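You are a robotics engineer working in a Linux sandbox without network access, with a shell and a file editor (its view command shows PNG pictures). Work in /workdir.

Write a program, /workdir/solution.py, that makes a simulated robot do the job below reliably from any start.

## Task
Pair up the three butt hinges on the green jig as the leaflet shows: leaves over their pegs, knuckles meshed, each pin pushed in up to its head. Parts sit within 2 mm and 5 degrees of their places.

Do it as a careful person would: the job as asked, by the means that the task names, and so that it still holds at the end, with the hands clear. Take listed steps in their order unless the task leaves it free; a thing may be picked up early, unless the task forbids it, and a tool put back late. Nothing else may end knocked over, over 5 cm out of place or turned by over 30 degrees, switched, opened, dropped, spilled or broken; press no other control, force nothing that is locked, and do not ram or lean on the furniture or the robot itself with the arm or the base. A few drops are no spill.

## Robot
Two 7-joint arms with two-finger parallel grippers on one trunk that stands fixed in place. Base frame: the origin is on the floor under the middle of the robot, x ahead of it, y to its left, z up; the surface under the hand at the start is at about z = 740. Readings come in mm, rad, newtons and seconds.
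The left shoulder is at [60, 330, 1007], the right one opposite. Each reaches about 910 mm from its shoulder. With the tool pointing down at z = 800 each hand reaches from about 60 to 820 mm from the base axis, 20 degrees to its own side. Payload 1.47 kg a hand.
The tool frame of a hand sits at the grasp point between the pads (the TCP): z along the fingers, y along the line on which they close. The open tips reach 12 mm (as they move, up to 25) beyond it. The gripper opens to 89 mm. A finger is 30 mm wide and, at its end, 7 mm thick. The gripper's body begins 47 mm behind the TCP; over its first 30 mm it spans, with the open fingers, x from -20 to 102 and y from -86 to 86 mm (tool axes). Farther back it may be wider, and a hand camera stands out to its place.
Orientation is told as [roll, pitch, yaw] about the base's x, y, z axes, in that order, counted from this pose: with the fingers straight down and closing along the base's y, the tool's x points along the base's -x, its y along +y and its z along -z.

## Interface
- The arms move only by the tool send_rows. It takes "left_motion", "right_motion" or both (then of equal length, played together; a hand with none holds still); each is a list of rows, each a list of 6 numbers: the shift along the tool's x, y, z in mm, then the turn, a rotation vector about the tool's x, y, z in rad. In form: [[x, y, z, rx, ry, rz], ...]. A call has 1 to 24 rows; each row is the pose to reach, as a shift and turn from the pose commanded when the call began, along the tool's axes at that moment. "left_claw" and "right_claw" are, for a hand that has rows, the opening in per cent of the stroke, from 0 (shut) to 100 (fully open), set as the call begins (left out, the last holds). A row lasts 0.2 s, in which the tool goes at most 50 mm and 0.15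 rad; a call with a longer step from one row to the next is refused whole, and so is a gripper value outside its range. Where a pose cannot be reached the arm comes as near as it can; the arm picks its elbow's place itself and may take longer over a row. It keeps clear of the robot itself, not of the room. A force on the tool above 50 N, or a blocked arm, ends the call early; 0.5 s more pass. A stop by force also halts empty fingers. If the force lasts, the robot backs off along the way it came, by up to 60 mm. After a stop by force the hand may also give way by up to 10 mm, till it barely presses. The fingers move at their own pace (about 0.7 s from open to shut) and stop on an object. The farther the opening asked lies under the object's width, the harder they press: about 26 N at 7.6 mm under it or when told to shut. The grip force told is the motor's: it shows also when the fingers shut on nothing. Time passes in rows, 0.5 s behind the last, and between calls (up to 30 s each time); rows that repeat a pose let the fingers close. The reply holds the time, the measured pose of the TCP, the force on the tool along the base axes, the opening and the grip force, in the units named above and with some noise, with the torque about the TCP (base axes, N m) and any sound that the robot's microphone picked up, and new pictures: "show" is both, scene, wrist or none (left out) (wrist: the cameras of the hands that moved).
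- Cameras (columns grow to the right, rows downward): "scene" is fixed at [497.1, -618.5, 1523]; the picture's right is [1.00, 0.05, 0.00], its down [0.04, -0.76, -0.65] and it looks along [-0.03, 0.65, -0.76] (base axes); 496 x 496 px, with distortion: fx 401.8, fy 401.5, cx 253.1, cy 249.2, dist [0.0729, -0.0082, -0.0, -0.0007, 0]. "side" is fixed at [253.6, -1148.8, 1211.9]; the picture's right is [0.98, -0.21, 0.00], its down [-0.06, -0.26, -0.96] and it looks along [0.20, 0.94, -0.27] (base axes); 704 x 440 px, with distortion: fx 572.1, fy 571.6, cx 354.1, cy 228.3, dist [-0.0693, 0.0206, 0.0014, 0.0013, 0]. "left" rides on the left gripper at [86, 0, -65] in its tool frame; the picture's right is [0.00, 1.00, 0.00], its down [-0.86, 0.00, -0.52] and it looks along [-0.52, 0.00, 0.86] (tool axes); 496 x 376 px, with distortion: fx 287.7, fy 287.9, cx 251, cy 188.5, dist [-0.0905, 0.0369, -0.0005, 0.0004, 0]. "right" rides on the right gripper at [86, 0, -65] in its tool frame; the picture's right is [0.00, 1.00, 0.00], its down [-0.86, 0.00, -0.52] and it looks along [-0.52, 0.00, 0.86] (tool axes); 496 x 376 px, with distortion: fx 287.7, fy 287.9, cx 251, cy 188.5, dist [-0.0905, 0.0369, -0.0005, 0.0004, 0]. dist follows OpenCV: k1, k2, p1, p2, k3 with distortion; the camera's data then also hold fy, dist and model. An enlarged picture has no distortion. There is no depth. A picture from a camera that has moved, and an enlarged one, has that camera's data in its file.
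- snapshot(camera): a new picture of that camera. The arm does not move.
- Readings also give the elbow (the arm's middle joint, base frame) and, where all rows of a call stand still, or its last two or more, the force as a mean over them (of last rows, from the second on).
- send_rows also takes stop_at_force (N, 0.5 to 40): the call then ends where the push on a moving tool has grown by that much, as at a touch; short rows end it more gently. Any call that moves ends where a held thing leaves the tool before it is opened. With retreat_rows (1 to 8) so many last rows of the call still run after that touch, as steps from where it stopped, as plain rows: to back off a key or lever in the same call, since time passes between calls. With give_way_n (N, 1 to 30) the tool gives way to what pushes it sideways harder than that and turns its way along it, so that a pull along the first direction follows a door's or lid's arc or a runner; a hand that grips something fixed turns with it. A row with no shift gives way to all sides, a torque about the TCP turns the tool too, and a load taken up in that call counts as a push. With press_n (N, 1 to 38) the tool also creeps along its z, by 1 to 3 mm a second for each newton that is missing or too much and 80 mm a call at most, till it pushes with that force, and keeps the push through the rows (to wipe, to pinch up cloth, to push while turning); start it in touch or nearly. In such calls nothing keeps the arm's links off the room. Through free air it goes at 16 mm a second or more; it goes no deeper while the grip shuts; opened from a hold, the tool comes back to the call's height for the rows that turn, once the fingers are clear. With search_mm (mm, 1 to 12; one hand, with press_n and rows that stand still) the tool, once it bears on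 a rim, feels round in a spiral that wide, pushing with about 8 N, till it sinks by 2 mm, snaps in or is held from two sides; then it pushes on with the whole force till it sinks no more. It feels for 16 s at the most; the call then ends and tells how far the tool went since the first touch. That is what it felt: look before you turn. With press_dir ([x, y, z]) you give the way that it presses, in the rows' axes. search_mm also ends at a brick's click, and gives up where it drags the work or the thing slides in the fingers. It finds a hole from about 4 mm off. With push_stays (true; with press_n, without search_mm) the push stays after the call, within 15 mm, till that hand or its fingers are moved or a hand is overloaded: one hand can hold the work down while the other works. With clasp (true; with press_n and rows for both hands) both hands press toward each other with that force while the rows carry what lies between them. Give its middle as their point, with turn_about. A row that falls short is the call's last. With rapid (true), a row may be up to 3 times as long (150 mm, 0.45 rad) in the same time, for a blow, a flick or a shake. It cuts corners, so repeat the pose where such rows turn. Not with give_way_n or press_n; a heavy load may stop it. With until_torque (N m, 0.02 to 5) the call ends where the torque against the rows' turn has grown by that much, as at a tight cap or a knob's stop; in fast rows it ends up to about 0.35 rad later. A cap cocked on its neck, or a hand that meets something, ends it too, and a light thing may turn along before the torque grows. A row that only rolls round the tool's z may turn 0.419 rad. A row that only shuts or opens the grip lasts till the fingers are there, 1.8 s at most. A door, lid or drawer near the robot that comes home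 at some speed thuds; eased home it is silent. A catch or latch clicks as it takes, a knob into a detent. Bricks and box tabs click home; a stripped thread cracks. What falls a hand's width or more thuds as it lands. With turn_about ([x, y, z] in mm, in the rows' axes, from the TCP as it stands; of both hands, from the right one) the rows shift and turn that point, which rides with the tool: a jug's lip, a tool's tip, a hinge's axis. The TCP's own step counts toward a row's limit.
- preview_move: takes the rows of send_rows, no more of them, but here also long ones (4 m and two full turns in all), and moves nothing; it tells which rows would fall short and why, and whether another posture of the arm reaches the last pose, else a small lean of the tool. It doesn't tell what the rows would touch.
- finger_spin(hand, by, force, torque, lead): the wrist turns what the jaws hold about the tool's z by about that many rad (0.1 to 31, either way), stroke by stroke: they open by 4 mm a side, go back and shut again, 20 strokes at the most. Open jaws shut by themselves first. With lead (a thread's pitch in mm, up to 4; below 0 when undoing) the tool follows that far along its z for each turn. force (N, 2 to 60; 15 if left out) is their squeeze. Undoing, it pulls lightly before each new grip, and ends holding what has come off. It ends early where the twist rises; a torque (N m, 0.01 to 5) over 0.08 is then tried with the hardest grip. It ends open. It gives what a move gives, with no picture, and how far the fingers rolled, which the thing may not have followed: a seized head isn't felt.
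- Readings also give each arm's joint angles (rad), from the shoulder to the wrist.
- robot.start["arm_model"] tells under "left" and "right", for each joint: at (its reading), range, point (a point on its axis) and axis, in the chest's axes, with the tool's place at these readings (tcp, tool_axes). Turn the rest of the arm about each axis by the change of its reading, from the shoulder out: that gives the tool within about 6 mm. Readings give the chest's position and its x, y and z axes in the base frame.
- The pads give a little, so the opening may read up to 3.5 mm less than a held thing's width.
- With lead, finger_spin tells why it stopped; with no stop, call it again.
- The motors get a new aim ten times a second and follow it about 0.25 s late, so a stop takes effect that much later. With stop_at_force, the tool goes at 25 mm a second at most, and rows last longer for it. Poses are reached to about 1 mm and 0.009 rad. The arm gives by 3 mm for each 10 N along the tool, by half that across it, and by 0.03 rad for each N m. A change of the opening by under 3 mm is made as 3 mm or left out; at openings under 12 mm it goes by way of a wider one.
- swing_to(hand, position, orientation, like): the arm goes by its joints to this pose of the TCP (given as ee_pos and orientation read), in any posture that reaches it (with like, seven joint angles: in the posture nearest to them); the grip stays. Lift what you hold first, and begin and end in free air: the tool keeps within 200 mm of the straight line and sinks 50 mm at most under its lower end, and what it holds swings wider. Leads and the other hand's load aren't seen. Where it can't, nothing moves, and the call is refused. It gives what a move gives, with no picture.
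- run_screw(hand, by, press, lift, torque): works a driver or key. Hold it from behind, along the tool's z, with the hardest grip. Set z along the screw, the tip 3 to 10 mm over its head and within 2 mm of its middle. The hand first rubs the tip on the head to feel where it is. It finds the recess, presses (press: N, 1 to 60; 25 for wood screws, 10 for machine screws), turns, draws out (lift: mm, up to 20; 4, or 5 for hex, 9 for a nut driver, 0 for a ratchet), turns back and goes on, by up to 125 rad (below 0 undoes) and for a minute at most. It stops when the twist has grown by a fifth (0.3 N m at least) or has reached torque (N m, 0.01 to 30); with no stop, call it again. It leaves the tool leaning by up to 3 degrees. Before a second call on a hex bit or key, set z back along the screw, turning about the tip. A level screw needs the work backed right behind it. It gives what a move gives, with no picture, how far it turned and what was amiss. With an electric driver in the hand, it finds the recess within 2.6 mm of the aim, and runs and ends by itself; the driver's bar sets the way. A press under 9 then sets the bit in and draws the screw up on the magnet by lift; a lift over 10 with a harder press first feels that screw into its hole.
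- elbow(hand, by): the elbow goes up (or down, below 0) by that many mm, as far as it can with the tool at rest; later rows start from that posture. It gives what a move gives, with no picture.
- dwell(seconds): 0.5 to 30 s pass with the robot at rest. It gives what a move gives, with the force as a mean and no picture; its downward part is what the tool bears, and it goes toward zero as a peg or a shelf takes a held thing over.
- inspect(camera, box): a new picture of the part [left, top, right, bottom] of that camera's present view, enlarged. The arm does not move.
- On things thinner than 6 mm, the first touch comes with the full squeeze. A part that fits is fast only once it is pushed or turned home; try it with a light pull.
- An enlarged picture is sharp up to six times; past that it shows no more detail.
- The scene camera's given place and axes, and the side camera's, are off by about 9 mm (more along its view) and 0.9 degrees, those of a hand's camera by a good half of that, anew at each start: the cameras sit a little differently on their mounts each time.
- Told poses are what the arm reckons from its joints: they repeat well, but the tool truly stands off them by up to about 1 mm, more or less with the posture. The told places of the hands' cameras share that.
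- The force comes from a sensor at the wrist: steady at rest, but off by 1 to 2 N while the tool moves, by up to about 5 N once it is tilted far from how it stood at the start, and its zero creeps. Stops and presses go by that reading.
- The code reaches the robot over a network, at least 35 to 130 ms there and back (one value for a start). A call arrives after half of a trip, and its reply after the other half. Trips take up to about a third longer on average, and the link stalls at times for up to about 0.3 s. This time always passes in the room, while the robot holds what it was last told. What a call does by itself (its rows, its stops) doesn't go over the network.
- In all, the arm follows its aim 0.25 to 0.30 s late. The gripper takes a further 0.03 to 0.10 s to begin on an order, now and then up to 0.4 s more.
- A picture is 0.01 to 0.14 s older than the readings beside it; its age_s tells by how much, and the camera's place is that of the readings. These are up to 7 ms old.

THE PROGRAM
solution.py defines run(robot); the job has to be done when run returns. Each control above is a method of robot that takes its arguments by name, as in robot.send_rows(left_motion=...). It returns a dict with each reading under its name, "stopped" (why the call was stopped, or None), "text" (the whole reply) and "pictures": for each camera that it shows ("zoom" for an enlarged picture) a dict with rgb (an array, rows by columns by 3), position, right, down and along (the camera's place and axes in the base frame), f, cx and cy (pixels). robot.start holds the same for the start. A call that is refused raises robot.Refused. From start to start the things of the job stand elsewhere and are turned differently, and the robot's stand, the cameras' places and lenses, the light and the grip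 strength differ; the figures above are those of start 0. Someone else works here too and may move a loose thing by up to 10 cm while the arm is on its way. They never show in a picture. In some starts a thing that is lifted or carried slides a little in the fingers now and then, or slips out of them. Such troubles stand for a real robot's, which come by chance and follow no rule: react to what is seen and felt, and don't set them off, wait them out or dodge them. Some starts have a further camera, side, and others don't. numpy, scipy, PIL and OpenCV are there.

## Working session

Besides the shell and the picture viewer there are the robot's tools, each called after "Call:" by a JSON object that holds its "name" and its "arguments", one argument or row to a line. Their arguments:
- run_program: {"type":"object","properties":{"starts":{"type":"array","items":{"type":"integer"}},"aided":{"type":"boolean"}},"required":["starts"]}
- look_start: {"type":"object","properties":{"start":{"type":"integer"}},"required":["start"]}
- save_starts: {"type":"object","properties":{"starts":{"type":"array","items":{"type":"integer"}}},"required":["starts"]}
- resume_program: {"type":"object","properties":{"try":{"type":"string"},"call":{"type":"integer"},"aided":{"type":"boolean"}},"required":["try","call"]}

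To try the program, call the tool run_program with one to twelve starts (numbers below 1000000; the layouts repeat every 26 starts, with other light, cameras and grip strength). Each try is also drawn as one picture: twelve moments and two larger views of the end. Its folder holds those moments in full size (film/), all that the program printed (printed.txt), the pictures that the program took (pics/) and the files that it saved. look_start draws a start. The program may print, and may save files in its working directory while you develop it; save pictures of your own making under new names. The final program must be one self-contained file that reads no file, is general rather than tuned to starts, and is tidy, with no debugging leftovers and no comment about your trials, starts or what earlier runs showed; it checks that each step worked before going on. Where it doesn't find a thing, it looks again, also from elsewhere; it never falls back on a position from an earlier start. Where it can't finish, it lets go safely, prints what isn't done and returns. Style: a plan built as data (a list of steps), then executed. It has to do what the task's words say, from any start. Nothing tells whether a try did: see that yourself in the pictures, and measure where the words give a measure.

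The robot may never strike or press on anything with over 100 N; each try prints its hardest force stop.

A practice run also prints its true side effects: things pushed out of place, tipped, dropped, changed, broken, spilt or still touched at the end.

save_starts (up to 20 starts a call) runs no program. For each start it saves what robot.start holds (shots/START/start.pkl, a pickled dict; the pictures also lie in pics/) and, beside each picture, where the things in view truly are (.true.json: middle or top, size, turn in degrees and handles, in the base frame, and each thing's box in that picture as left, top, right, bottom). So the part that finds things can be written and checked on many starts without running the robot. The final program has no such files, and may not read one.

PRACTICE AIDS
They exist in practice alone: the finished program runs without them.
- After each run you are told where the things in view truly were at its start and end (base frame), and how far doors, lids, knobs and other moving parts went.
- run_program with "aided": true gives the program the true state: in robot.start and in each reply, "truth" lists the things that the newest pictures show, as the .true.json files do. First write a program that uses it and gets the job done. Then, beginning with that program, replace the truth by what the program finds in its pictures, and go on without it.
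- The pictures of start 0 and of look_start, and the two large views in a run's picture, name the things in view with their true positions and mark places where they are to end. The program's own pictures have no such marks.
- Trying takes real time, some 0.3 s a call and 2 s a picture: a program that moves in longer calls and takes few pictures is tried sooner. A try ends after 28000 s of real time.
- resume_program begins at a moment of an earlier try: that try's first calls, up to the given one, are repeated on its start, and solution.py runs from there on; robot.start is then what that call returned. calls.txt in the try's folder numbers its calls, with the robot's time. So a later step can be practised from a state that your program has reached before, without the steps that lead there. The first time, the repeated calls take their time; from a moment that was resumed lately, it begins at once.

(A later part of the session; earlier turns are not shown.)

Call:
{"name": "run_program", "arguments": {
  "starts": [25,39,40,41,42,43,44,45,46,47,48,49],
  "aided": false
}}

```text
start 25: the program ran to its end; ended at 568 s after 362 calls; force stops 0; side effects: none; picture: runs/058_start25/film.png
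truly, at the start (base frame, mm): steel three-knuckle leaf middle [522.0, 172.0, 768.0], turned 53.0 degrees; steel two-knuckle leaf middle [484.0, -278.0, 768.0], turned -109.0 degrees; steel button-head pin middle [630.0, -247.0, 765.0], turned -88.0 degrees; brass three-knuckle leaf middle [609.0, 287.0, 768.0], turned 53.0 degrees; brass two-knuckle leaf middle [460.0, -346.0, 768.0], turned -109.0 degrees; brass button-head pin middle [626.0, -298.0, 765.0], turned -88.0 degrees; black three-knuckle leaf middle [566.0, 229.0, 768.0], turned 53.0 degrees; black two-knuckle leaf middle [508.0, -210.0, 768.0], turned -109.0 degrees; black button-head pin middle [623.0, -348.0, 765.0], turned -88.0 degrees; parts board middle [566.0, 229.0, 751.0], turned -127.0 degrees; parts board middle [484.0, -278.0, 751.0], turned -109.0 degrees; pin cradle middle [624.0, -297.0, 752.0], turned -88.0 degrees
truly, at the end (base frame, mm): steel three-knuckle leaf middle [664.0, 104.0, 780.0], turned 90.0 degrees; steel two-knuckle leaf middle [664.0, 72.0, 780.0], turned -90.0 degrees; steel button-head pin middle [658.0, 88.0, 780.0], turned -90.0 degrees; brass three-knuckle leaf middle [658.0, 4.0, 780.0], turned 90.0 degrees; brass two-knuckle leaf middle [658.0, -24.0, 780.0], turned -90.0 degrees; brass button-head pin middle [651.0, -10.0, 780.0], turned -90.0 degrees; black three-knuckle leaf middle [652.0, -95.0, 780.0], turned 90.0 degrees; black two-knuckle leaf middle [652.0, -121.0, 780.0], turned -90.0 degrees; black button-head pin middle [645.0, -108.0, 780.0], turned -90.0 degrees; parts board middle [484.0, -278.0, 751.0], turned -109.0 degrees; parts board middle [566.0, 229.0, 751.0], turned -127.0 degrees; pin cradle middle [624.0, -298.0, 752.0], turned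 -87.0 degrees; grooved roller middle [529.0, -550.0, 748.0], turned -90.0 degrees; grooved roller middle [514.0, -625.0, 748.0], turned -90.0 degrees; grooved roller middle [599.0, -595.0, 748.0], turned -90.0 degrees
Could not lay the steel three-knuckle leaf over its pegs: it slipped out of the fingers.
All three hinges are paired up.

start 39: the program ran to its end; ended at 586 s after 386 calls; force stops 0; side effects: none; picture: runs/058_start39/film.png
truly, at the start (base frame, mm): steel three-knuckle leaf middle [544.0, 240.0, 768.0], turned 115.0 degrees; steel two-knuckle leaf middle [415.0, -191.0, 768.0], turned -127.0 degrees; steel button-head pin middle [625.0, -200.0, 765.0], turned -71.0 degrees; brass three-knuckle leaf middle [484.0, 371.0, 768.0], turned 115.0 degrees; brass two-knuckle leaf middle [372.0, -248.0, 768.0], turned -127.0 degrees; brass button-head pin middle [635.0, -249.0, 765.0], turned -71.0 degrees; black three-knuckle leaf middle [514.0, 305.0, 768.0], turned 115.0 degrees; black two-knuckle leaf middle [458.0, -133.0, 768.0], turned -127.0 degrees; black button-head pin middle [646.0, -298.0, 765.0], turned -71.0 degrees; parts board middle [415.0, -191.0, 751.0], turned -127.0 degrees; pin cradle middle [633.0, -249.0, 752.0], turned -71.0 degrees; parts board middle [514.0, 305.0, 751.0], turned -65.0 degrees; grooved roller middle [529.0, -500.0, 748.0], turned -90.0 degrees
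truly, at the end (base frame, mm): steel three-knuckle leaf middle [664.0, 154.0, 780.0], turned 90.0 degrees; steel two-knuckle leaf middle [664.0, 122.0, 780.0], turned -90.0 degrees; steel button-head pin middle [657.0, 138.0, 780.0], turned -90.0 degrees; brass three-knuckle leaf middle [658.0, 54.0, 780.0], turned 90.0 degrees; brass two-knuckle leaf middle [658.0, 25.0, 780.0], turned -90.0 degrees; brass button-head pin middle [652.0, 40.0, 780.0], turned -90.0 degrees; black three-knuckle leaf middle [652.0, -45.0, 780.0], turned 90.0 degrees; black two-knuckle leaf middle [652.0, -71.0, 780.0], turned -90.0 degrees; black button-head pin middle [645.0, -58.0, 780.0], turned -90.0 degrees; parts board middle [415.0, -191.0, 751.0], turned -127.0 degrees; parts board middle [514.0, 305.0, 751.0], turned -65.0 degrees; grooved roller middle [529.0, -500.0, 748.0], turned -90.0 degrees; pin cradle middle [633.0, -250.0, 752.0], turned -71.0 degrees; grooved roller middle [514.0, -575.0, 748.0], turned -90.0 degrees; grooved roller middle [599.0, -545.0, 748.0], turned -90.0 degrees
Could not push the steel pin in up to its head: it slipped out of the fingers.
Could not push the black pin in up to its head: it slipped out of the fingers.
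All three hinges are paired up.

start 40: the program ran to its end; ended at 588 s after 336 calls; force stops 0; side effects: none; picture: runs/058_start40/film.png
truly, at the start (base frame, mm): steel three-knuckle leaf middle [686.0, 352.0, 768.0], turned 113.0 degrees; steel two-knuckle leaf middle [530.0, -68.0, 768.0], turned -58.0 degrees; steel button-head pin middle [713.0, -157.0, 765.0], turned -80.0 degrees; brass three-knuckle leaf middle [630.0, 485.0, 768.0], turned 113.0 degrees; brass two-knuckle leaf middle [568.0, -129.0, 768.0], turned -58.0 degrees; brass button-head pin middle [715.0, -207.0, 765.0], turned -80.0 degrees; black three-knuckle leaf middle [658.0, 419.0, 768.0], turned 113.0 degrees; black two-knuckle leaf middle [492.0, -7.0, 768.0], turned -58.0 degrees; black button-head pin middle [718.0, -258.0, 765.0], turned -80.0 degrees; brass wire guide middle [509.0, -685.0, 756.0], turned -90.0 degrees; grooved roller middle [519.0, -600.0, 748.0], turned -90.0 degrees; brass wire guide middle [509.0, -780.0, 756.0], turned -90.0 degrees; grooved roller middle [514.0, -525.0, 748.0], turned -90.0 degrees; grooved roller middle [604.0, -575.0, 748.0], turned -90.0 degrees; grooved roller middle [599.0, -495.0, 748.0], turned -90.0 degrees; grooved roller middle [529.0, -450.0, 748.0], turned -90.0 degrees
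truly, at the end (base frame, mm): steel three-knuckle leaf middle [664.0, 204.0, 780.0], turned 90.0 degrees; steel two-knuckle leaf middle [664.0, 172.0, 780.0], turned -90.0 degrees; steel button-head pin middle [657.0, 188.0, 780.0], turned -90.0 degrees; brass three-knuckle leaf middle [658.0, 105.0, 780.0], turned 90.0 degrees; brass two-knuckle leaf middle [658.0, 75.0, 780.0], turned -90.0 degrees; brass button-head pin middle [651.0, 90.0, 780.0], turned -90.0 degrees; black three-knuckle leaf middle [652.0, 5.0, 780.0], turned 90.0 degrees; black two-knuckle leaf middle [652.0, -21.0, 780.0], turned -90.0 degrees; black button-head pin middle [646.0, -8.0, 780.0], turned -90.0 degrees; parts board middle [530.0, -68.0, 751.0], turned -58.0 degrees; grooved roller middle [529.0, -450.0, 748.0], turned -90.0 degrees; parts board middle [658.0, 419.0, 751.0], turned -67.0 degrees; grooved roller middle [514.0, -525.0, 748.0], turned -90.0 degrees; grooved roller middle [599.0, -495.0, 748.0], turned -90.0 degrees; pin cradle middle [713.0, -207.0, 752.0], turned -80.0 degrees
All three hinges are paired up.

start 41: the program ran to its end; ended at 546 s after 360 calls; force stops 0; side effects: none; picture: runs/058_start41/film.png
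truly, at the start (base frame, mm): steel three-knuckle leaf middle [619.0, 339.0, 768.0], turned 119.0 degrees; steel two-knuckle leaf middle [540.0, -198.0, 768.0], turned -111.0 degrees; steel button-head pin middle [698.0, -121.0, 765.0], turned -91.0 degrees; brass three-knuckle leaf middle [548.0, 465.0, 768.0], turned 119.0 degrees; brass two-knuckle leaf middle [514.0, -265.0, 768.0], turned -111.0 degrees; brass button-head pin middle [691.0, -170.0, 765.0], turned -91.0 degrees; black three-knuckle leaf middle [583.0, 402.0, 768.0], turned 119.0 degrees; black two-knuckle leaf middle [566.0, -131.0, 768.0], turned -111.0 degrees; black button-head pin middle [684.0, -220.0, 765.0], turned -91.0 degrees; brass wire guide middle [559.0, -685.0, 756.0], turned -90.0 degrees; grooved roller middle [569.0, -600.0, 748.0], turned -90.0 degrees; parts board middle [583.0, 402.0, 751.0], turned -61.0 degrees; brass wire guide middle [559.0, -780.0, 756.0], turned -90.0 degrees; grooved roller middle [564.0, -525.0, 748.0], turned -90.0 degrees; grooved roller middle [654.0, -575.0, 748.0], turned -90.0 degrees; grooved roller middle [579.0, -450.0, 748.0], turned -90.0 degrees
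truly, at the end (base frame, mm): steel three-knuckle leaf middle [714.0, 204.0, 780.0], turned 90.0 degrees; steel two-knuckle leaf middle [714.0, 172.0, 780.0], turned -90.0 degrees; steel button-head pin middle [707.0, 188.0, 780.0], turned -90.0 degrees; brass three-knuckle leaf middle [708.0, 105.0, 780.0], turned 91.0 degrees; brass two-knuckle leaf middle [708.0, 75.0, 780.0], turned -90.0 degrees; brass button-head pin middle [702.0, 90.0, 780.0], turned -90.0 degrees; black three-knuckle leaf middle [702.0, 5.0, 780.0], turned 91.0 degrees; black two-knuckle leaf middle [702.0, -21.0, 780.0], turned -90.0 degrees; black button-head pin middle [696.0, -8.0, 780.0], turned -90.0 degrees; parts board middle [540.0, -198.0, 751.0], turned -111.0 degrees; parts board middle [583.0, 402.0, 751.0], turned -61.0 degrees; grooved roller middle [579.0, -450.0, 748.0], turned -90.0 degrees; pin cradle middle [689.0, -170.0, 752.0], turned -91.0 degrees; grooved roller middle [564.0, -525.0, 748.0], turned -90.0 degrees
Could not lay the steel three-knuckle leaf over its pegs: it slipped out of the fingers.
All three hinges are paired up.

start 42: the program ran to its end; ended at 551 s after 363 calls; force stops 0; side effects: none; picture: runs/058_start42/film.png
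truly, at the start (base frame, mm): steel three-knuckle leaf middle [494.0, 239.0, 768.0], turned 94.0 degrees; steel two-knuckle leaf middle [503.0, -38.0, 768.0], turned -98.0 degrees; steel button-head pin middle [648.0, -56.0, 765.0], turned -92.0 degrees; brass three-knuckle leaf middle [483.0, 383.0, 768.0], turned 94.0 degrees; brass two-knuckle leaf middle [493.0, -109.0, 768.0], turned -98.0 degrees; brass button-head pin middle [640.0, -106.0, 765.0], turned -92.0 degrees; black three-knuckle leaf middle [488.0, 311.0, 768.0], turned 94.0 degrees; black two-knuckle leaf middle [512.0, 33.0, 768.0], turned -98.0 degrees; black button-head pin middle [632.0, -155.0, 765.0], turned -92.0 degrees; parts board middle [488.0, 311.0, 751.0], turned -86.0 degrees; parts board middle [503.0, -38.0, 751.0], turned -98.0 degrees; pin cradle middle [638.0, -105.0, 752.0], turned -92.0 degrees
truly, at the end (base frame, mm): steel three-knuckle leaf middle [664.0, 254.0, 780.0], turned 90.0 degrees; steel two-knuckle leaf middle [664.0, 222.0, 780.0], turned -90.0 degrees; steel button-head pin middle [658.0, 238.0, 780.0], turned -90.0 degrees; brass three-knuckle leaf middle [658.0, 155.0, 780.0], turned 90.0 degrees; brass two-knuckle leaf middle [658.0, 126.0, 780.0], turned -90.0 degrees; brass button-head pin middle [651.0, 140.0, 780.0], turned -90.0 degrees; black three-knuckle leaf middle [652.0, 55.0, 780.0], turned 91.0 degrees; black two-knuckle leaf middle [652.0, 29.0, 780.0], turned -90.0 degrees; black button-head pin middle [646.0, 42.0, 780.0], turned -90.0 degrees; parts board middle [488.0, 311.0, 751.0], turned -86.0 degrees; parts board middle [503.0, -38.0, 751.0], turned -98.0 degrees; grooved roller middle [529.0, -400.0, 748.0], turned -90.0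 degrees; pin cradle middle [638.0, -105.0, 752.0], turned -92.0 degrees; grooved roller middle [514.0, -475.0, 748.0], turned -90.0 degrees; grooved roller middle [599.0, -445.0, 748.0], turned -90.0 degrees
Could not push the black pin in up to its head: it slipped out of the fingers.
All three hinges are paired up.

start 43: the program ran to its end; ended at 648 s after 314 calls; force stops 0; side effects: none; picture: runs/058_start43/film.png
truly, at the start (base frame, mm): steel three-knuckle leaf middle [664.0, 249.0, 768.0], turned 118.0 degrees; steel two-knuckle leaf middle [603.0, -224.0, 768.0], turned -87.0 degrees; steel button-head pin middle [730.0, -213.0, 765.0], turned -91.0 degrees; brass three-knuckle leaf middle [597.0, 376.0, 768.0], turned 118.0 degrees; brass two-knuckle leaf middle [606.0, -296.0, 768.0], turned -87.0 degrees; brass button-head pin middle [723.0, -263.0, 765.0], turned -91.0 degrees; black three-knuckle leaf middle [631.0, 312.0, 768.0], turned 118.0 degrees; black two-knuckle leaf middle [599.0, -152.0, 768.0], turned -87.0 degrees; black button-head pin middle [715.0, -313.0, 765.0], turned -91.0 degrees; parts board middle [603.0, -224.0, 751.0], turned -87.0 degrees; pin cradle middle [720.0, -262.0, 752.0], turned -91.0 degrees
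truly, at the end (base frame, mm): steel three-knuckle leaf middle [714.0, 104.0, 780.0], turned 90.0 degrees; steel two-knuckle leaf middle [714.0, 72.0, 780.0], turned -90.0 degrees; steel button-head pin middle [707.0, 88.0, 780.0], turned -90.0 degrees; brass three-knuckle leaf middle [708.0, 4.0, 780.0], turned 90.0 degrees; brass two-knuckle leaf middle [674.0, -188.0, 757.0], turned -51.0 degrees; brass button-head pin middle [723.0, -263.0, 765.0], turned -91.0 degrees; black three-knuckle leaf middle [631.0, 312.0, 768.0], turned 118.0 degrees; black two-knuckle leaf middle [599.0, -152.0, 768.0], turned -86.0 degrees; black button-head pin middle [715.0, -313.0, 765.0], turned -91.0 degrees; parts board middle [631.0, 312.0, 751.0], turned -62.0 degrees; parts board middle [603.0, -224.0, 751.0], turned -87.0 degrees; grooved roller middle [579.0, -550.0, 748.0], turned -90.0 degrees; grooved roller middle [564.0, -625.0, 748.0], turned -90.0 degrees
Could not lay the steel three-knuckle leaf over its pegs: it slipped out of the fingers.
Could not lay the brass two-knuckle leaf over its pegs: it slipped out of the fingers.
Could not lay the brass two-knuckle leaf over its pegs: the hand does not get there.
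Could not lay the brass two-knuckle leaf over its pegs: the hand does not get there.
Could not lay the brass two-knuckle leaf over its pegs: the hand does not get there.
Could not lay the brass two-knuckle leaf over its pegs: the hand does not get there.
Could not lay the brass two-knuckle leaf over its pegs: the hand does not get there.
Could not lay the brass two-knuckle leaf over its pegs: the hand does not get there.
Could not lay the brass two-knuckle leaf over its pegs: the hand does not get there.
Not done: lay the brass two-knuckle leaf over its pegs; push the brass pin in up to its head; lay the black three-knuckle leaf over its pegs; lay the black two-knuckle leaf over its pegs; push the black pin in up to its head; inspect the steel hinge; inspect the brass hinge

start 44: the program ran to its end; ended at 595 s after 389 calls; force stops 0; side effects: none; picture: runs/058_start44/film.png
truly, at the start (base frame, mm): steel three-knuckle leaf middle [498.0, 197.0, 768.0], turned 104.0 degrees; steel two-knuckle leaf middle [523.0, -141.0, 768.0], turned -73.0 degrees; steel button-head pin middle [667.0, -164.0, 765.0], turned -80.0 degrees; brass three-knuckle leaf middle [464.0, 337.0, 768.0], turned 104.0 degrees; brass two-knuckle leaf middle [544.0, -210.0, 768.0], turned -73.0 degrees; brass button-head pin middle [669.0, -215.0, 765.0], turned -80.0 degrees; black three-knuckle leaf middle [481.0, 267.0, 768.0], turned 104.0 degrees; black two-knuckle leaf middle [502.0, -72.0, 768.0], turned -73.0 degrees; black button-head pin middle [672.0, -265.0, 765.0], turned -80.0 degrees; parts board middle [481.0, 267.0, 751.0], turned -76.0 degrees; parts board middle [523.0, -141.0, 751.0], turned -73.0 degrees; pin cradle middle [667.0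, -215.0, 752.0], turned -80.0 degrees; grooved roller middle [529.0, -450.0, 748.0], turned -90.0 degrees
truly, at the end (base frame, mm): steel three-knuckle leaf middle [664.0, 204.0, 780.0], turned 90.0 degrees; steel two-knuckle leaf middle [664.0, 172.0, 780.0], turned -90.0 degrees; steel button-head pin middle [657.0, 188.0, 780.0], turned -90.0 degrees; brass three-knuckle leaf middle [658.0, 105.0, 780.0], turned 90.0 degrees; brass two-knuckle leaf middle [658.0, 76.0, 780.0], turned -90.0 degrees; brass button-head pin middle [651.0, 90.0, 780.0], turned -90.0 degrees; black three-knuckle leaf middle [652.0, 5.0, 780.0], turned 91.0 degrees; black two-knuckle leaf middle [652.0, -21.0, 780.0], turned -90.0 degrees; black button-head pin middle [646.0, -8.0, 780.0], turned -90.0 degrees; parts board middle [523.0, -141.0, 751.0], turned -73.0 degrees; parts board middle [481.0, 267.0, 751.0], turned -76.0 degrees; grooved roller middle [529.0, -450.0, 748.0], turned -90.0 degrees; pin cradle middle [667.0, -215.0, 752.0], turned -80.0 degrees; grooved roller middle [514.0, -525.0, 748.0], turned -90.0 degrees; grooved roller middle [599.0, -495.0, 748.0], turned -90.0 degrees
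Could not push the brass pin in up to its head: it slipped out of the fingers.
All three hinges are paired up.

start 45: the program ran to its end; ended at 575 s after 357 calls; force stops 0; side effects: none; picture: runs/058_start45/film.png
truly, at the start (base frame, mm): steel three-knuckle leaf middle [585.0, 250.0, 768.0], turned 51.0 degrees; steel two-knuckle leaf middle [592.0, -207.0, 768.0], turned -77.0 degrees; steel button-head pin middle [740.0, -197.0, 765.0], turned -75.0 degrees; brass three-knuckle leaf middle [675.0, 362.0, 768.0], turned 51.0 degrees; brass two-knuckle leaf middle [609.0, -277.0, 768.0], turned -77.0 degrees; brass button-head pin middle [747.0, -247.0, 765.0], turned -75.0 degrees; black three-knuckle leaf middle [630.0, 306.0, 768.0], turned 51.0 degrees; black two-knuckle leaf middle [575.0, -137.0, 768.0], turned -77.0 degrees; black button-head pin middle [754.0, -297.0, 765.0], turned -75.0 degrees; parts board middle [592.0, -207.0, 751.0], turned -77.0 degrees; pin cradle middle [745.0, -247.0, 752.0], turned -75.0 degrees
truly, at the end (base frame, mm): steel three-knuckle leaf middle [764.0, 154.0, 780.0], turned 90.0 degrees; steel two-knuckle leaf middle [764.0, 122.0, 780.0], turned -90.0 degrees; steel button-head pin middle [757.0, 138.0, 780.0], turned -90.0 degrees; brass three-knuckle leaf middle [758.0, 55.0, 780.0], turned 90.0 degrees; brass two-knuckle leaf middle [758.0, 25.0, 780.0], turned -90.0 degrees; brass button-head pin middle [751.0, 40.0, 780.0], turned -90.0 degrees; black three-knuckle leaf middle [752.0, -45.0, 780.0], turned 91.0 degrees; black two-knuckle leaf middle [752.0, -71.0, 780.0], turned -90.0 degrees; black button-head pin middle [746.0, -58.0, 780.0], turned -90.0 degrees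; parts board middle [592.0, -207.0, 751.0], turned -77.0 degrees; parts board middle [630.0, 306.0, 751.0], turned -129.0 degrees; grooved roller middle [629.0, -500.0, 748.0], turned -90.0 degrees
All three hinges are paired up.

start 46: the program ran to its end; ended at 595 s after 333 calls; force stops 0; side effects: none; picture: runs/058_start46/film.png
truly, at the start (base frame, mm): steel three-knuckle leaf middle [589.0, 164.0, 768.0], turned 86.0 degrees; steel two-knuckle leaf middle [602.0, -176.0, 768.0], turned -76.0 degrees; steel button-head pin middle [764.0, -267.0, 765.0], turned -99.0 degrees; brass three-knuckle leaf middle [600.0, 308.0, 768.0], turned 86.0 degrees; brass two-knuckle leaf middle [619.0, -246.0, 768.0], turned -76.0 degrees; brass button-head pin middle [750.0, -315.0, 765.0], turned -99.0 degrees; black three-knuckle leaf middle [595.0, 236.0, 768.0], turned 86.0 degrees; black two-knuckle leaf middle [585.0, -106.0, 768.0], turned -76.0 degrees; black button-head pin middle [736.0, -363.0, 765.0], turned -99.0 degrees; parts board middle [602.0, -176.0, 751.0], turned -76.0 degrees; pin cradle middle [748.0, -314.0, 752.0], turned -99.0 degrees; parts board middle [595.0, 236.0, 751.0], turned -94.0 degrees; grooved roller middle [629.0, -550.0, 748.0], turned -90.0 degrees
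truly, at the end (base frame, mm): steel three-knuckle leaf middle [764.0, 104.0, 780.0], turned 90.0 degrees; steel two-knuckle leaf middle [764.0, 72.0, 780.0], turned -90.0 degrees; steel button-head pin middle [757.0, 88.0, 780.0], turned -90.0 degrees; brass three-knuckle leaf middle [758.0, 5.0, 780.0], turned 90.0 degrees; brass two-knuckle leaf middle [758.0, -25.0, 780.0], turned -90.0 degrees; brass button-head pin middle [751.0, -10.0, 780.0], turned -90.0 degrees; black three-knuckle leaf middle [752.0, -95.0, 780.0], turned 90.0 degrees; black two-knuckle leaf middle [752.0, -121.0, 780.0], turned -90.0 degrees; black button-head pin middle [745.0, -108.0, 780.0], turned -90.0 degrees; parts board middle [595.0, 236.0, 751.0], turned -94.0 degrees; parts board middle [602.0, -176.0, 751.0], turned -76.0 degrees; grooved roller middle [629.0, -550.0, 748.0], turned -90.0 degrees
All three hinges are paired up.

start 47: the program ran to its end; ended at 531 s after 336 calls; force stops 0; side effects: none; picture: runs/058_start47/film.png
truly, at the start (base frame, mm): steel three-knuckle leaf middle [435.0, 177.0, 768.0], turned 51.0 degrees; steel two-knuckle leaf middle [497.0, -168.0, 768.0], turned -60.0 degrees; steel button-head pin middle [690.0, -184.0, 765.0], turned -110.0 degrees; brass three-knuckle leaf middle [525.0, 290.0, 768.0], turned 51.0 degrees; brass two-knuckle leaf middle [533.0, -231.0, 768.0], turned -60.0 degrees; brass button-head pin middle [667.0, -229.0, 765.0], turned -110.0 degrees; black three-knuckle leaf middle [480.0, 234.0, 768.0], turned 51.0 degrees; black two-knuckle leaf middle [461.0, -106.0, 768.0], turned -60.0 degrees; black button-head pin middle [644.0, -274.0, 765.0], turned -110.0 degrees; parts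 board middle [480.0, 234.0, 751.0], turned -129.0 degrees; grooved roller middle [564.0, -575.0, 748.0], turned -90.0 degrees; grooved roller middle [569.0, -650.0, 748.0], turned -90.0 degrees; brass wire guide middle [559.0, -735.0, 756.0], turned -90.0 degrees; grooved roller middle [579.0, -500.0, 748.0], turned -90.0 degrees; brass wire guide middle [559.0, -830.0, 756.0], turned -90.0 degrees; grooved roller middle [654.0, -625.0, 748.0], turned -90.0 degrees
truly, at the end (base frame, mm): steel three-knuckle leaf middle [714.0, 154.0, 780.0], turned 90.0 degrees; steel two-knuckle leaf middle [714.0, 122.0, 780.0], turned -91.0 degrees; steel button-head pin middle [707.0, 138.0, 780.0], turned -90.0 degrees; brass three-knuckle leaf middle [708.0, 54.0, 780.0], turned 90.0 degrees; brass two-knuckle leaf middle [708.0, 26.0, 780.0], turned -90.0 degrees; brass button-head pin middle [702.0, 40.0, 780.0], turned -90.0 degrees; black three-knuckle leaf middle [702.0, -45.0, 780.0], turned 91.0 degrees; black two-knuckle leaf middle [702.0, -71.0, 780.0], turned -90.0 degrees; black button-head pin middle [696.0, -58.0, 780.0], turned -90.0 degrees; parts board middle [497.0, -168.0, 751.0], turned -60.0 degrees; parts board middle [480.0, 234.0, 751.0], turned -129.0 degrees; grooved roller middle [579.0, -500.0, 748.0], turned -90.0 degrees; pin cradle middle [665.0, -228.0, 752.0], turned -110.0 degrees; grooved roller middle [564.0, -575.0, 748.0], turned -90.0 degrees
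All three hinges are paired up.

start 48: the program ran to its end; ended at 556 s after 357 calls; force stops 0; side effects: none; picture: runs/058_start48/film.png
truly, at the start (base frame, mm): steel three-knuckle leaf middle [611.0, 243.0, 768.0], turned 52.0 degrees; steel two-knuckle leaf middle [560.0, -162.0, 768.0], turned -101.0 degrees; steel button-head pin middle [770.0, -214.0, 765.0], turned -103.0 degrees; brass three-knuckle leaf middle [699.0, 357.0, 768.0], turned 52.0 degrees; brass two-knuckle leaf middle [547.0, -233.0, 768.0], turned -101.0 degrees; brass button-head pin middle [753.0, -262.0, 765.0], turned -103.0 degrees; black three-knuckle leaf middle [655.0, 300.0, 768.0], turned 52.0 degrees; black two-knuckle leaf middle [574.0, -92.0, 768.0], turned -101.0 degrees; black button-head pin middle [736.0, -309.0, 765.0], turned -103.0 degrees; parts board middle [560.0, -162.0, 751.0], turned -101.0 degrees
truly, at the end (base frame, mm): steel three-knuckle leaf middle [764.0, 154.0, 780.0], turned 90.0 degrees; steel two-knuckle leaf middle [764.0, 122.0, 780.0], turned -90.0 degrees; steel button-head pin middle [757.0, 138.0, 780.0], turned -90.0 degrees; brass three-knuckle leaf middle [758.0, 54.0, 780.0], turned 90.0 degrees; brass two-knuckle leaf middle [758.0, 25.0, 780.0], turned -90.0 degrees; brass button-head pin middle [752.0, 40.0, 780.0], turned -90.0 degrees; black three-knuckle leaf middle [752.0, -45.0, 780.0], turned 90.0 degrees; black two-knuckle leaf middle [752.0, -71.0, 780.0], turned -90.0 degrees; black button-head pin middle [745.0, -58.0, 780.0], turned -90.0 degrees; parts board middle [560.0, -162.0, 751.0], turned -101.0 degrees; parts board middle [655.0, 300.0, 751.0], turned -128.0 degrees;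 grooved roller middle [629.0, -500.0, 748.0], turned -90.0 degrees
All three hinges are paired up.

start 49: the program ran to its end; ended at 536 s after 346 calls; force stops 0; side effects: none; picture: runs/058_start49/film.png
truly, at the start (base frame, mm): steel three-knuckle leaf middle [591.0, 254.0, 768.0], turned 108.0 degrees; steel two-knuckle leaf middle [505.0, -111.0, 768.0], turned -72.0 degrees; steel button-head pin middle [691.0, -219.0, 765.0], turned -67.0 degrees; brass three-knuckle leaf middle [548.0, 391.0, 768.0], turned 108.0 degrees; brass two-knuckle leaf middle [527.0, -180.0, 768.0], turned -72.0 degrees; brass button-head pin middle [705.0, -267.0, 765.0], turned -67.0 degrees; black three-knuckle leaf middle [569.0, 323.0, 768.0], turned 108.0 degrees; black two-knuckle leaf middle [483.0, -43.0, 768.0], turned -72.0 degrees; black button-head pin middle [719.0, -316.0, 765.0], turned -67.0 degrees; parts board middle [505.0, -111.0, 751.0], turned -72.0 degrees; pin cradle middle [703.0, -267.0, 752.0], turned -67.0 degrees; grooved roller middle [529.0, -500.0, 748.0], turned -90.0 degrees; parts board middle [569.0, 323.0, 751.0], turned -72.0 degrees
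truly, at the end (base frame, mm): steel three-knuckle leaf middle [664.0, 154.0, 780.0], turned 90.0 degrees; steel two-knuckle leaf middle [664.0, 122.0, 780.0], turned -90.0 degrees; steel button-head pin middle [658.0, 138.0, 780.0], turned -90.0 degrees; brass three-knuckle leaf middle [658.0, 55.0, 780.0], turned 90.0 degrees; brass two-knuckle leaf middle [658.0, 26.0, 780.0], turned -90.0 degrees; brass button-head pin middle [651.0, 40.0, 780.0], turned -90.0 degrees; black three-knuckle leaf middle [652.0, -45.0, 780.0], turned 90.0 degrees; black two-knuckle leaf middle [652.0, -71.0, 780.0], turned -90.0 degrees; black button-head pin middle [645.0, -58.0, 780.0], turned -90.0 degrees; parts board middle [569.0, 323.0, 751.0], turned -72.0 degrees; parts board middle [505.0, -111.0, 751.0], turned -72.0 degrees; grooved roller middle [529.0, -500.0, 748.0], turned -90.0 degrees; grooved roller middle [514.0, -575.0, 748.0], turned -90.0 degrees; pin cradle middle [703.0, -267.0, 752.0], turned -67.0 degrees; grooved roller middle [599.0, -545.0, 748.0], turned -90.0 degrees
All three hinges are paired up.
```

View /workdir/runs/058_start43/film.png

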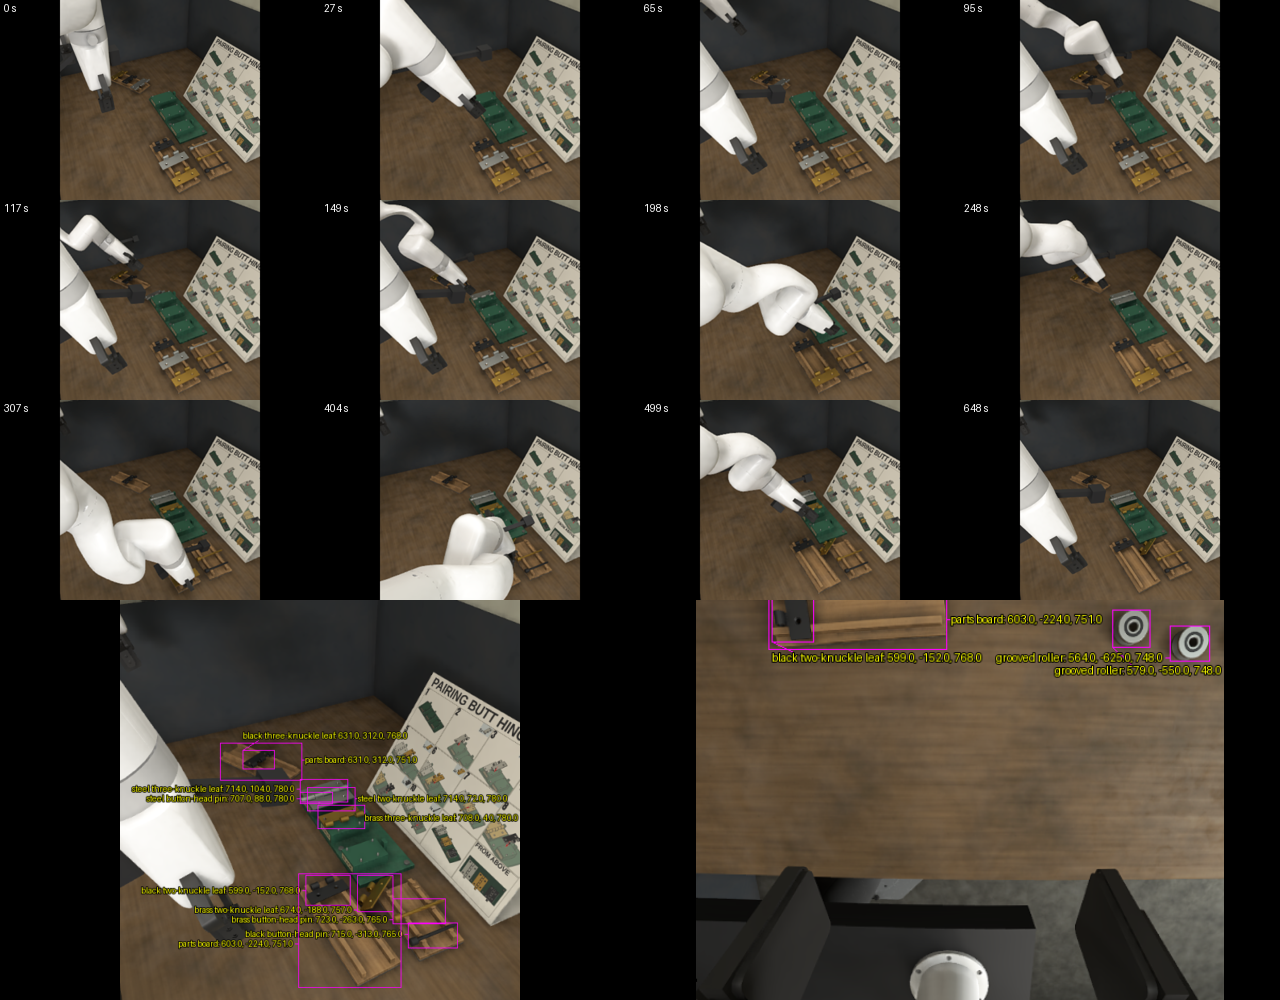

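```bash
cd /workdir && ls runs/058_start43 runs/058_start43/film; ls runs/058_start43/pics | wc -l; ls runs/058_start43/pics | tail -60; wc -l runs/058_start43/calls.txt; cut -c1-220 runs/058_start43/calls.txt | tail -130
```

```text
runs/058_start43:
calls.txt
film
film.png
pics
printed.txt
solution.py

runs/058_start43/film:
00_0s.png
01_27s.png
02_65s.png
03_95s.png
04_117s.png
05_149s.png
06_198s.png
07_248s.png
08_307s.png
09_404s.png
10_499s.png
11_648s.png
162
238_right.json
238_right.png
241_right.json
241_right.png
245_right.json
245_right.png
248_right.json
248_right.png
252_right.json
252_right.png
256_right.json
256_right.png
262_right.json
262_right.png
265_right.json
265_right.png
269_right.json
269_right.png
273_right.json
273_right.png
279_right.json
279_right.png
282_right.json
282_right.png
286_right.json
286_right.png
290_right.json
290_right.png
296_right.json
296_right.png
299_right.json
299_right.png
302_right.json
302_right.png
307_right.json
307_right.png
312_right.json
312_right.png
315_right.json
315_right.png
319_right.json
319_right.png
323_right.json
323_right.png
328_right.json
328_right.png
331_right.json
331_right.png
335_right.json
335_right.png
339_right.json
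339_right.png
344_right.json
344_right.png
347_right.json
347_right.png
351_right.json
351_right.png
355_right.json
355_right.png
314 runs/058_start43/calls.txt
185 293.3 s swing_to
186 295.2 s swing_to
187 296.4 s send_rows
188 296.5 s snapshot
189 297.8 s swing_to
190 299.0 s send_rows
191 299.1 s snapshot
192 300.8 s swing_to
193 302.0 s send_rows
194 304.0 s send_rows
195 304.1 s snapshot
196 306.8 s send_rows
197 308.2 s send_rows
198 309.4 s send_rows
199 310.6 s send_rows
200 312.3 s swing_to
201 313.9 s send_rows
202 315.5 s send_rows
203 317.8 s swing_to
204 319.0 s send_rows
205 319.1 s snapshot
206 320.1 s swing_to
207 321.3 s send_rows
208 321.4 s snapshot
209 336.6 s swing_to
210 338.0 s send_rows
211 338.1 s snapshot
212 339.9 s swing_to
213 341.8 s send_rows
214 341.9 s snapshot
215 358.0 s swing_to
216 359.2 s send_rows
217 359.3 s snapshot
218 360.2 s send_rows
219 362.6 s swing_to
220 363.8 s send_rows
221 363.9 s snapshot
222 374.7 s send_rows
223 378.7 s send_rows
224 381.7 s swing_to
225 382.9 s send_rows
226 383.0 s snapshot
227 384.8 s swing_to
228 386.8 s send_rows
229 386.8 s snapshot
230 403.9 s swing_to
231 405.2 s send_rows
232 405.3 s snapshot
233 406.2 s send_rows
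234 408.6 s swing_to
235 409.8 s send_rows
236 409.9 s snapshot
237 421.6 s send_rows
238 425.4 s send_rows
239 428.4 s swing_to
240 429.6 s send_rows
241 429.7 s snapshot
242 430.7 s swing_to
243 431.9 s send_rows
244 432.0 s snapshot
245 447.8 s swing_to
246 449.0 s send_rows
247 449.1 s snapshot
248 449.9 s send_rows
249 452.3 s swing_to
250 453.5 s send_rows
251 453.6 s snapshot
252 465.6 s send_rows
253 469.4 s send_rows
254 473.1 s swing_to
255 475.1 s send_rows
256 475.2 s snapshot
257 476.1 s swing_to
258 477.3 s send_rows
259 477.5 s snapshot
260 494.6 s swing_to
261 495.8 s send_rows
262 495.9 s snapshot
263 496.7 s send_rows
264 499.1 s swing_to
265 500.4 s send_rows
266 500.4 s snapshot
267 511.5 s send_rows
268 515.2 s send_rows
269 518.6 s swing_to
270 519.8 s send_rows
271 519.9 s snapshot
272 520.9 s swing_to
273 522.1 s send_rows
274 522.2 s snapshot
275 536.8 s swing_to
276 538.0 s send_rows
277 538.1 s snapshot
278 538.9 s send_rows
279 541.3 s swing_to
280 542.5 s send_rows
281 542.6 s snapshot
282 553.7 s send_rows
283 557.5 s send_rows
284 560.5 s swing_to
285 561.7 s send_rows
286 561.8 s snapshot
287 562.7 s swing_to
288 563.9 s send_rows
289 564.0 s snapshot
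290 579.9 s swing_to
291 581.2 s send_rows
292 581.3 s snapshot
293 582.1 s send_rows
294 584.7 s swing_to
295 585.9 s send_rows
296 586.0 s snapshot
297 597.5 s send_rows
298 601.1 s send_rows
299 604.1 s swing_to
300 605.3 s send_rows
301 605.4 s snapshot
302 606.4 s swing_to
303 607.6 s send_rows
304 607.7 s snapshot
305 624.4 s swing_to
306 625.6 s send_rows
307 625.7 s snapshot
308 626.5 s send_rows
309 628.9 s swing_to
310 630.1 s send_rows
311 630.2 s snapshot
312 640.9 s send_rows
313 644.6 s send_rows
314 647.8 s swing_to
```

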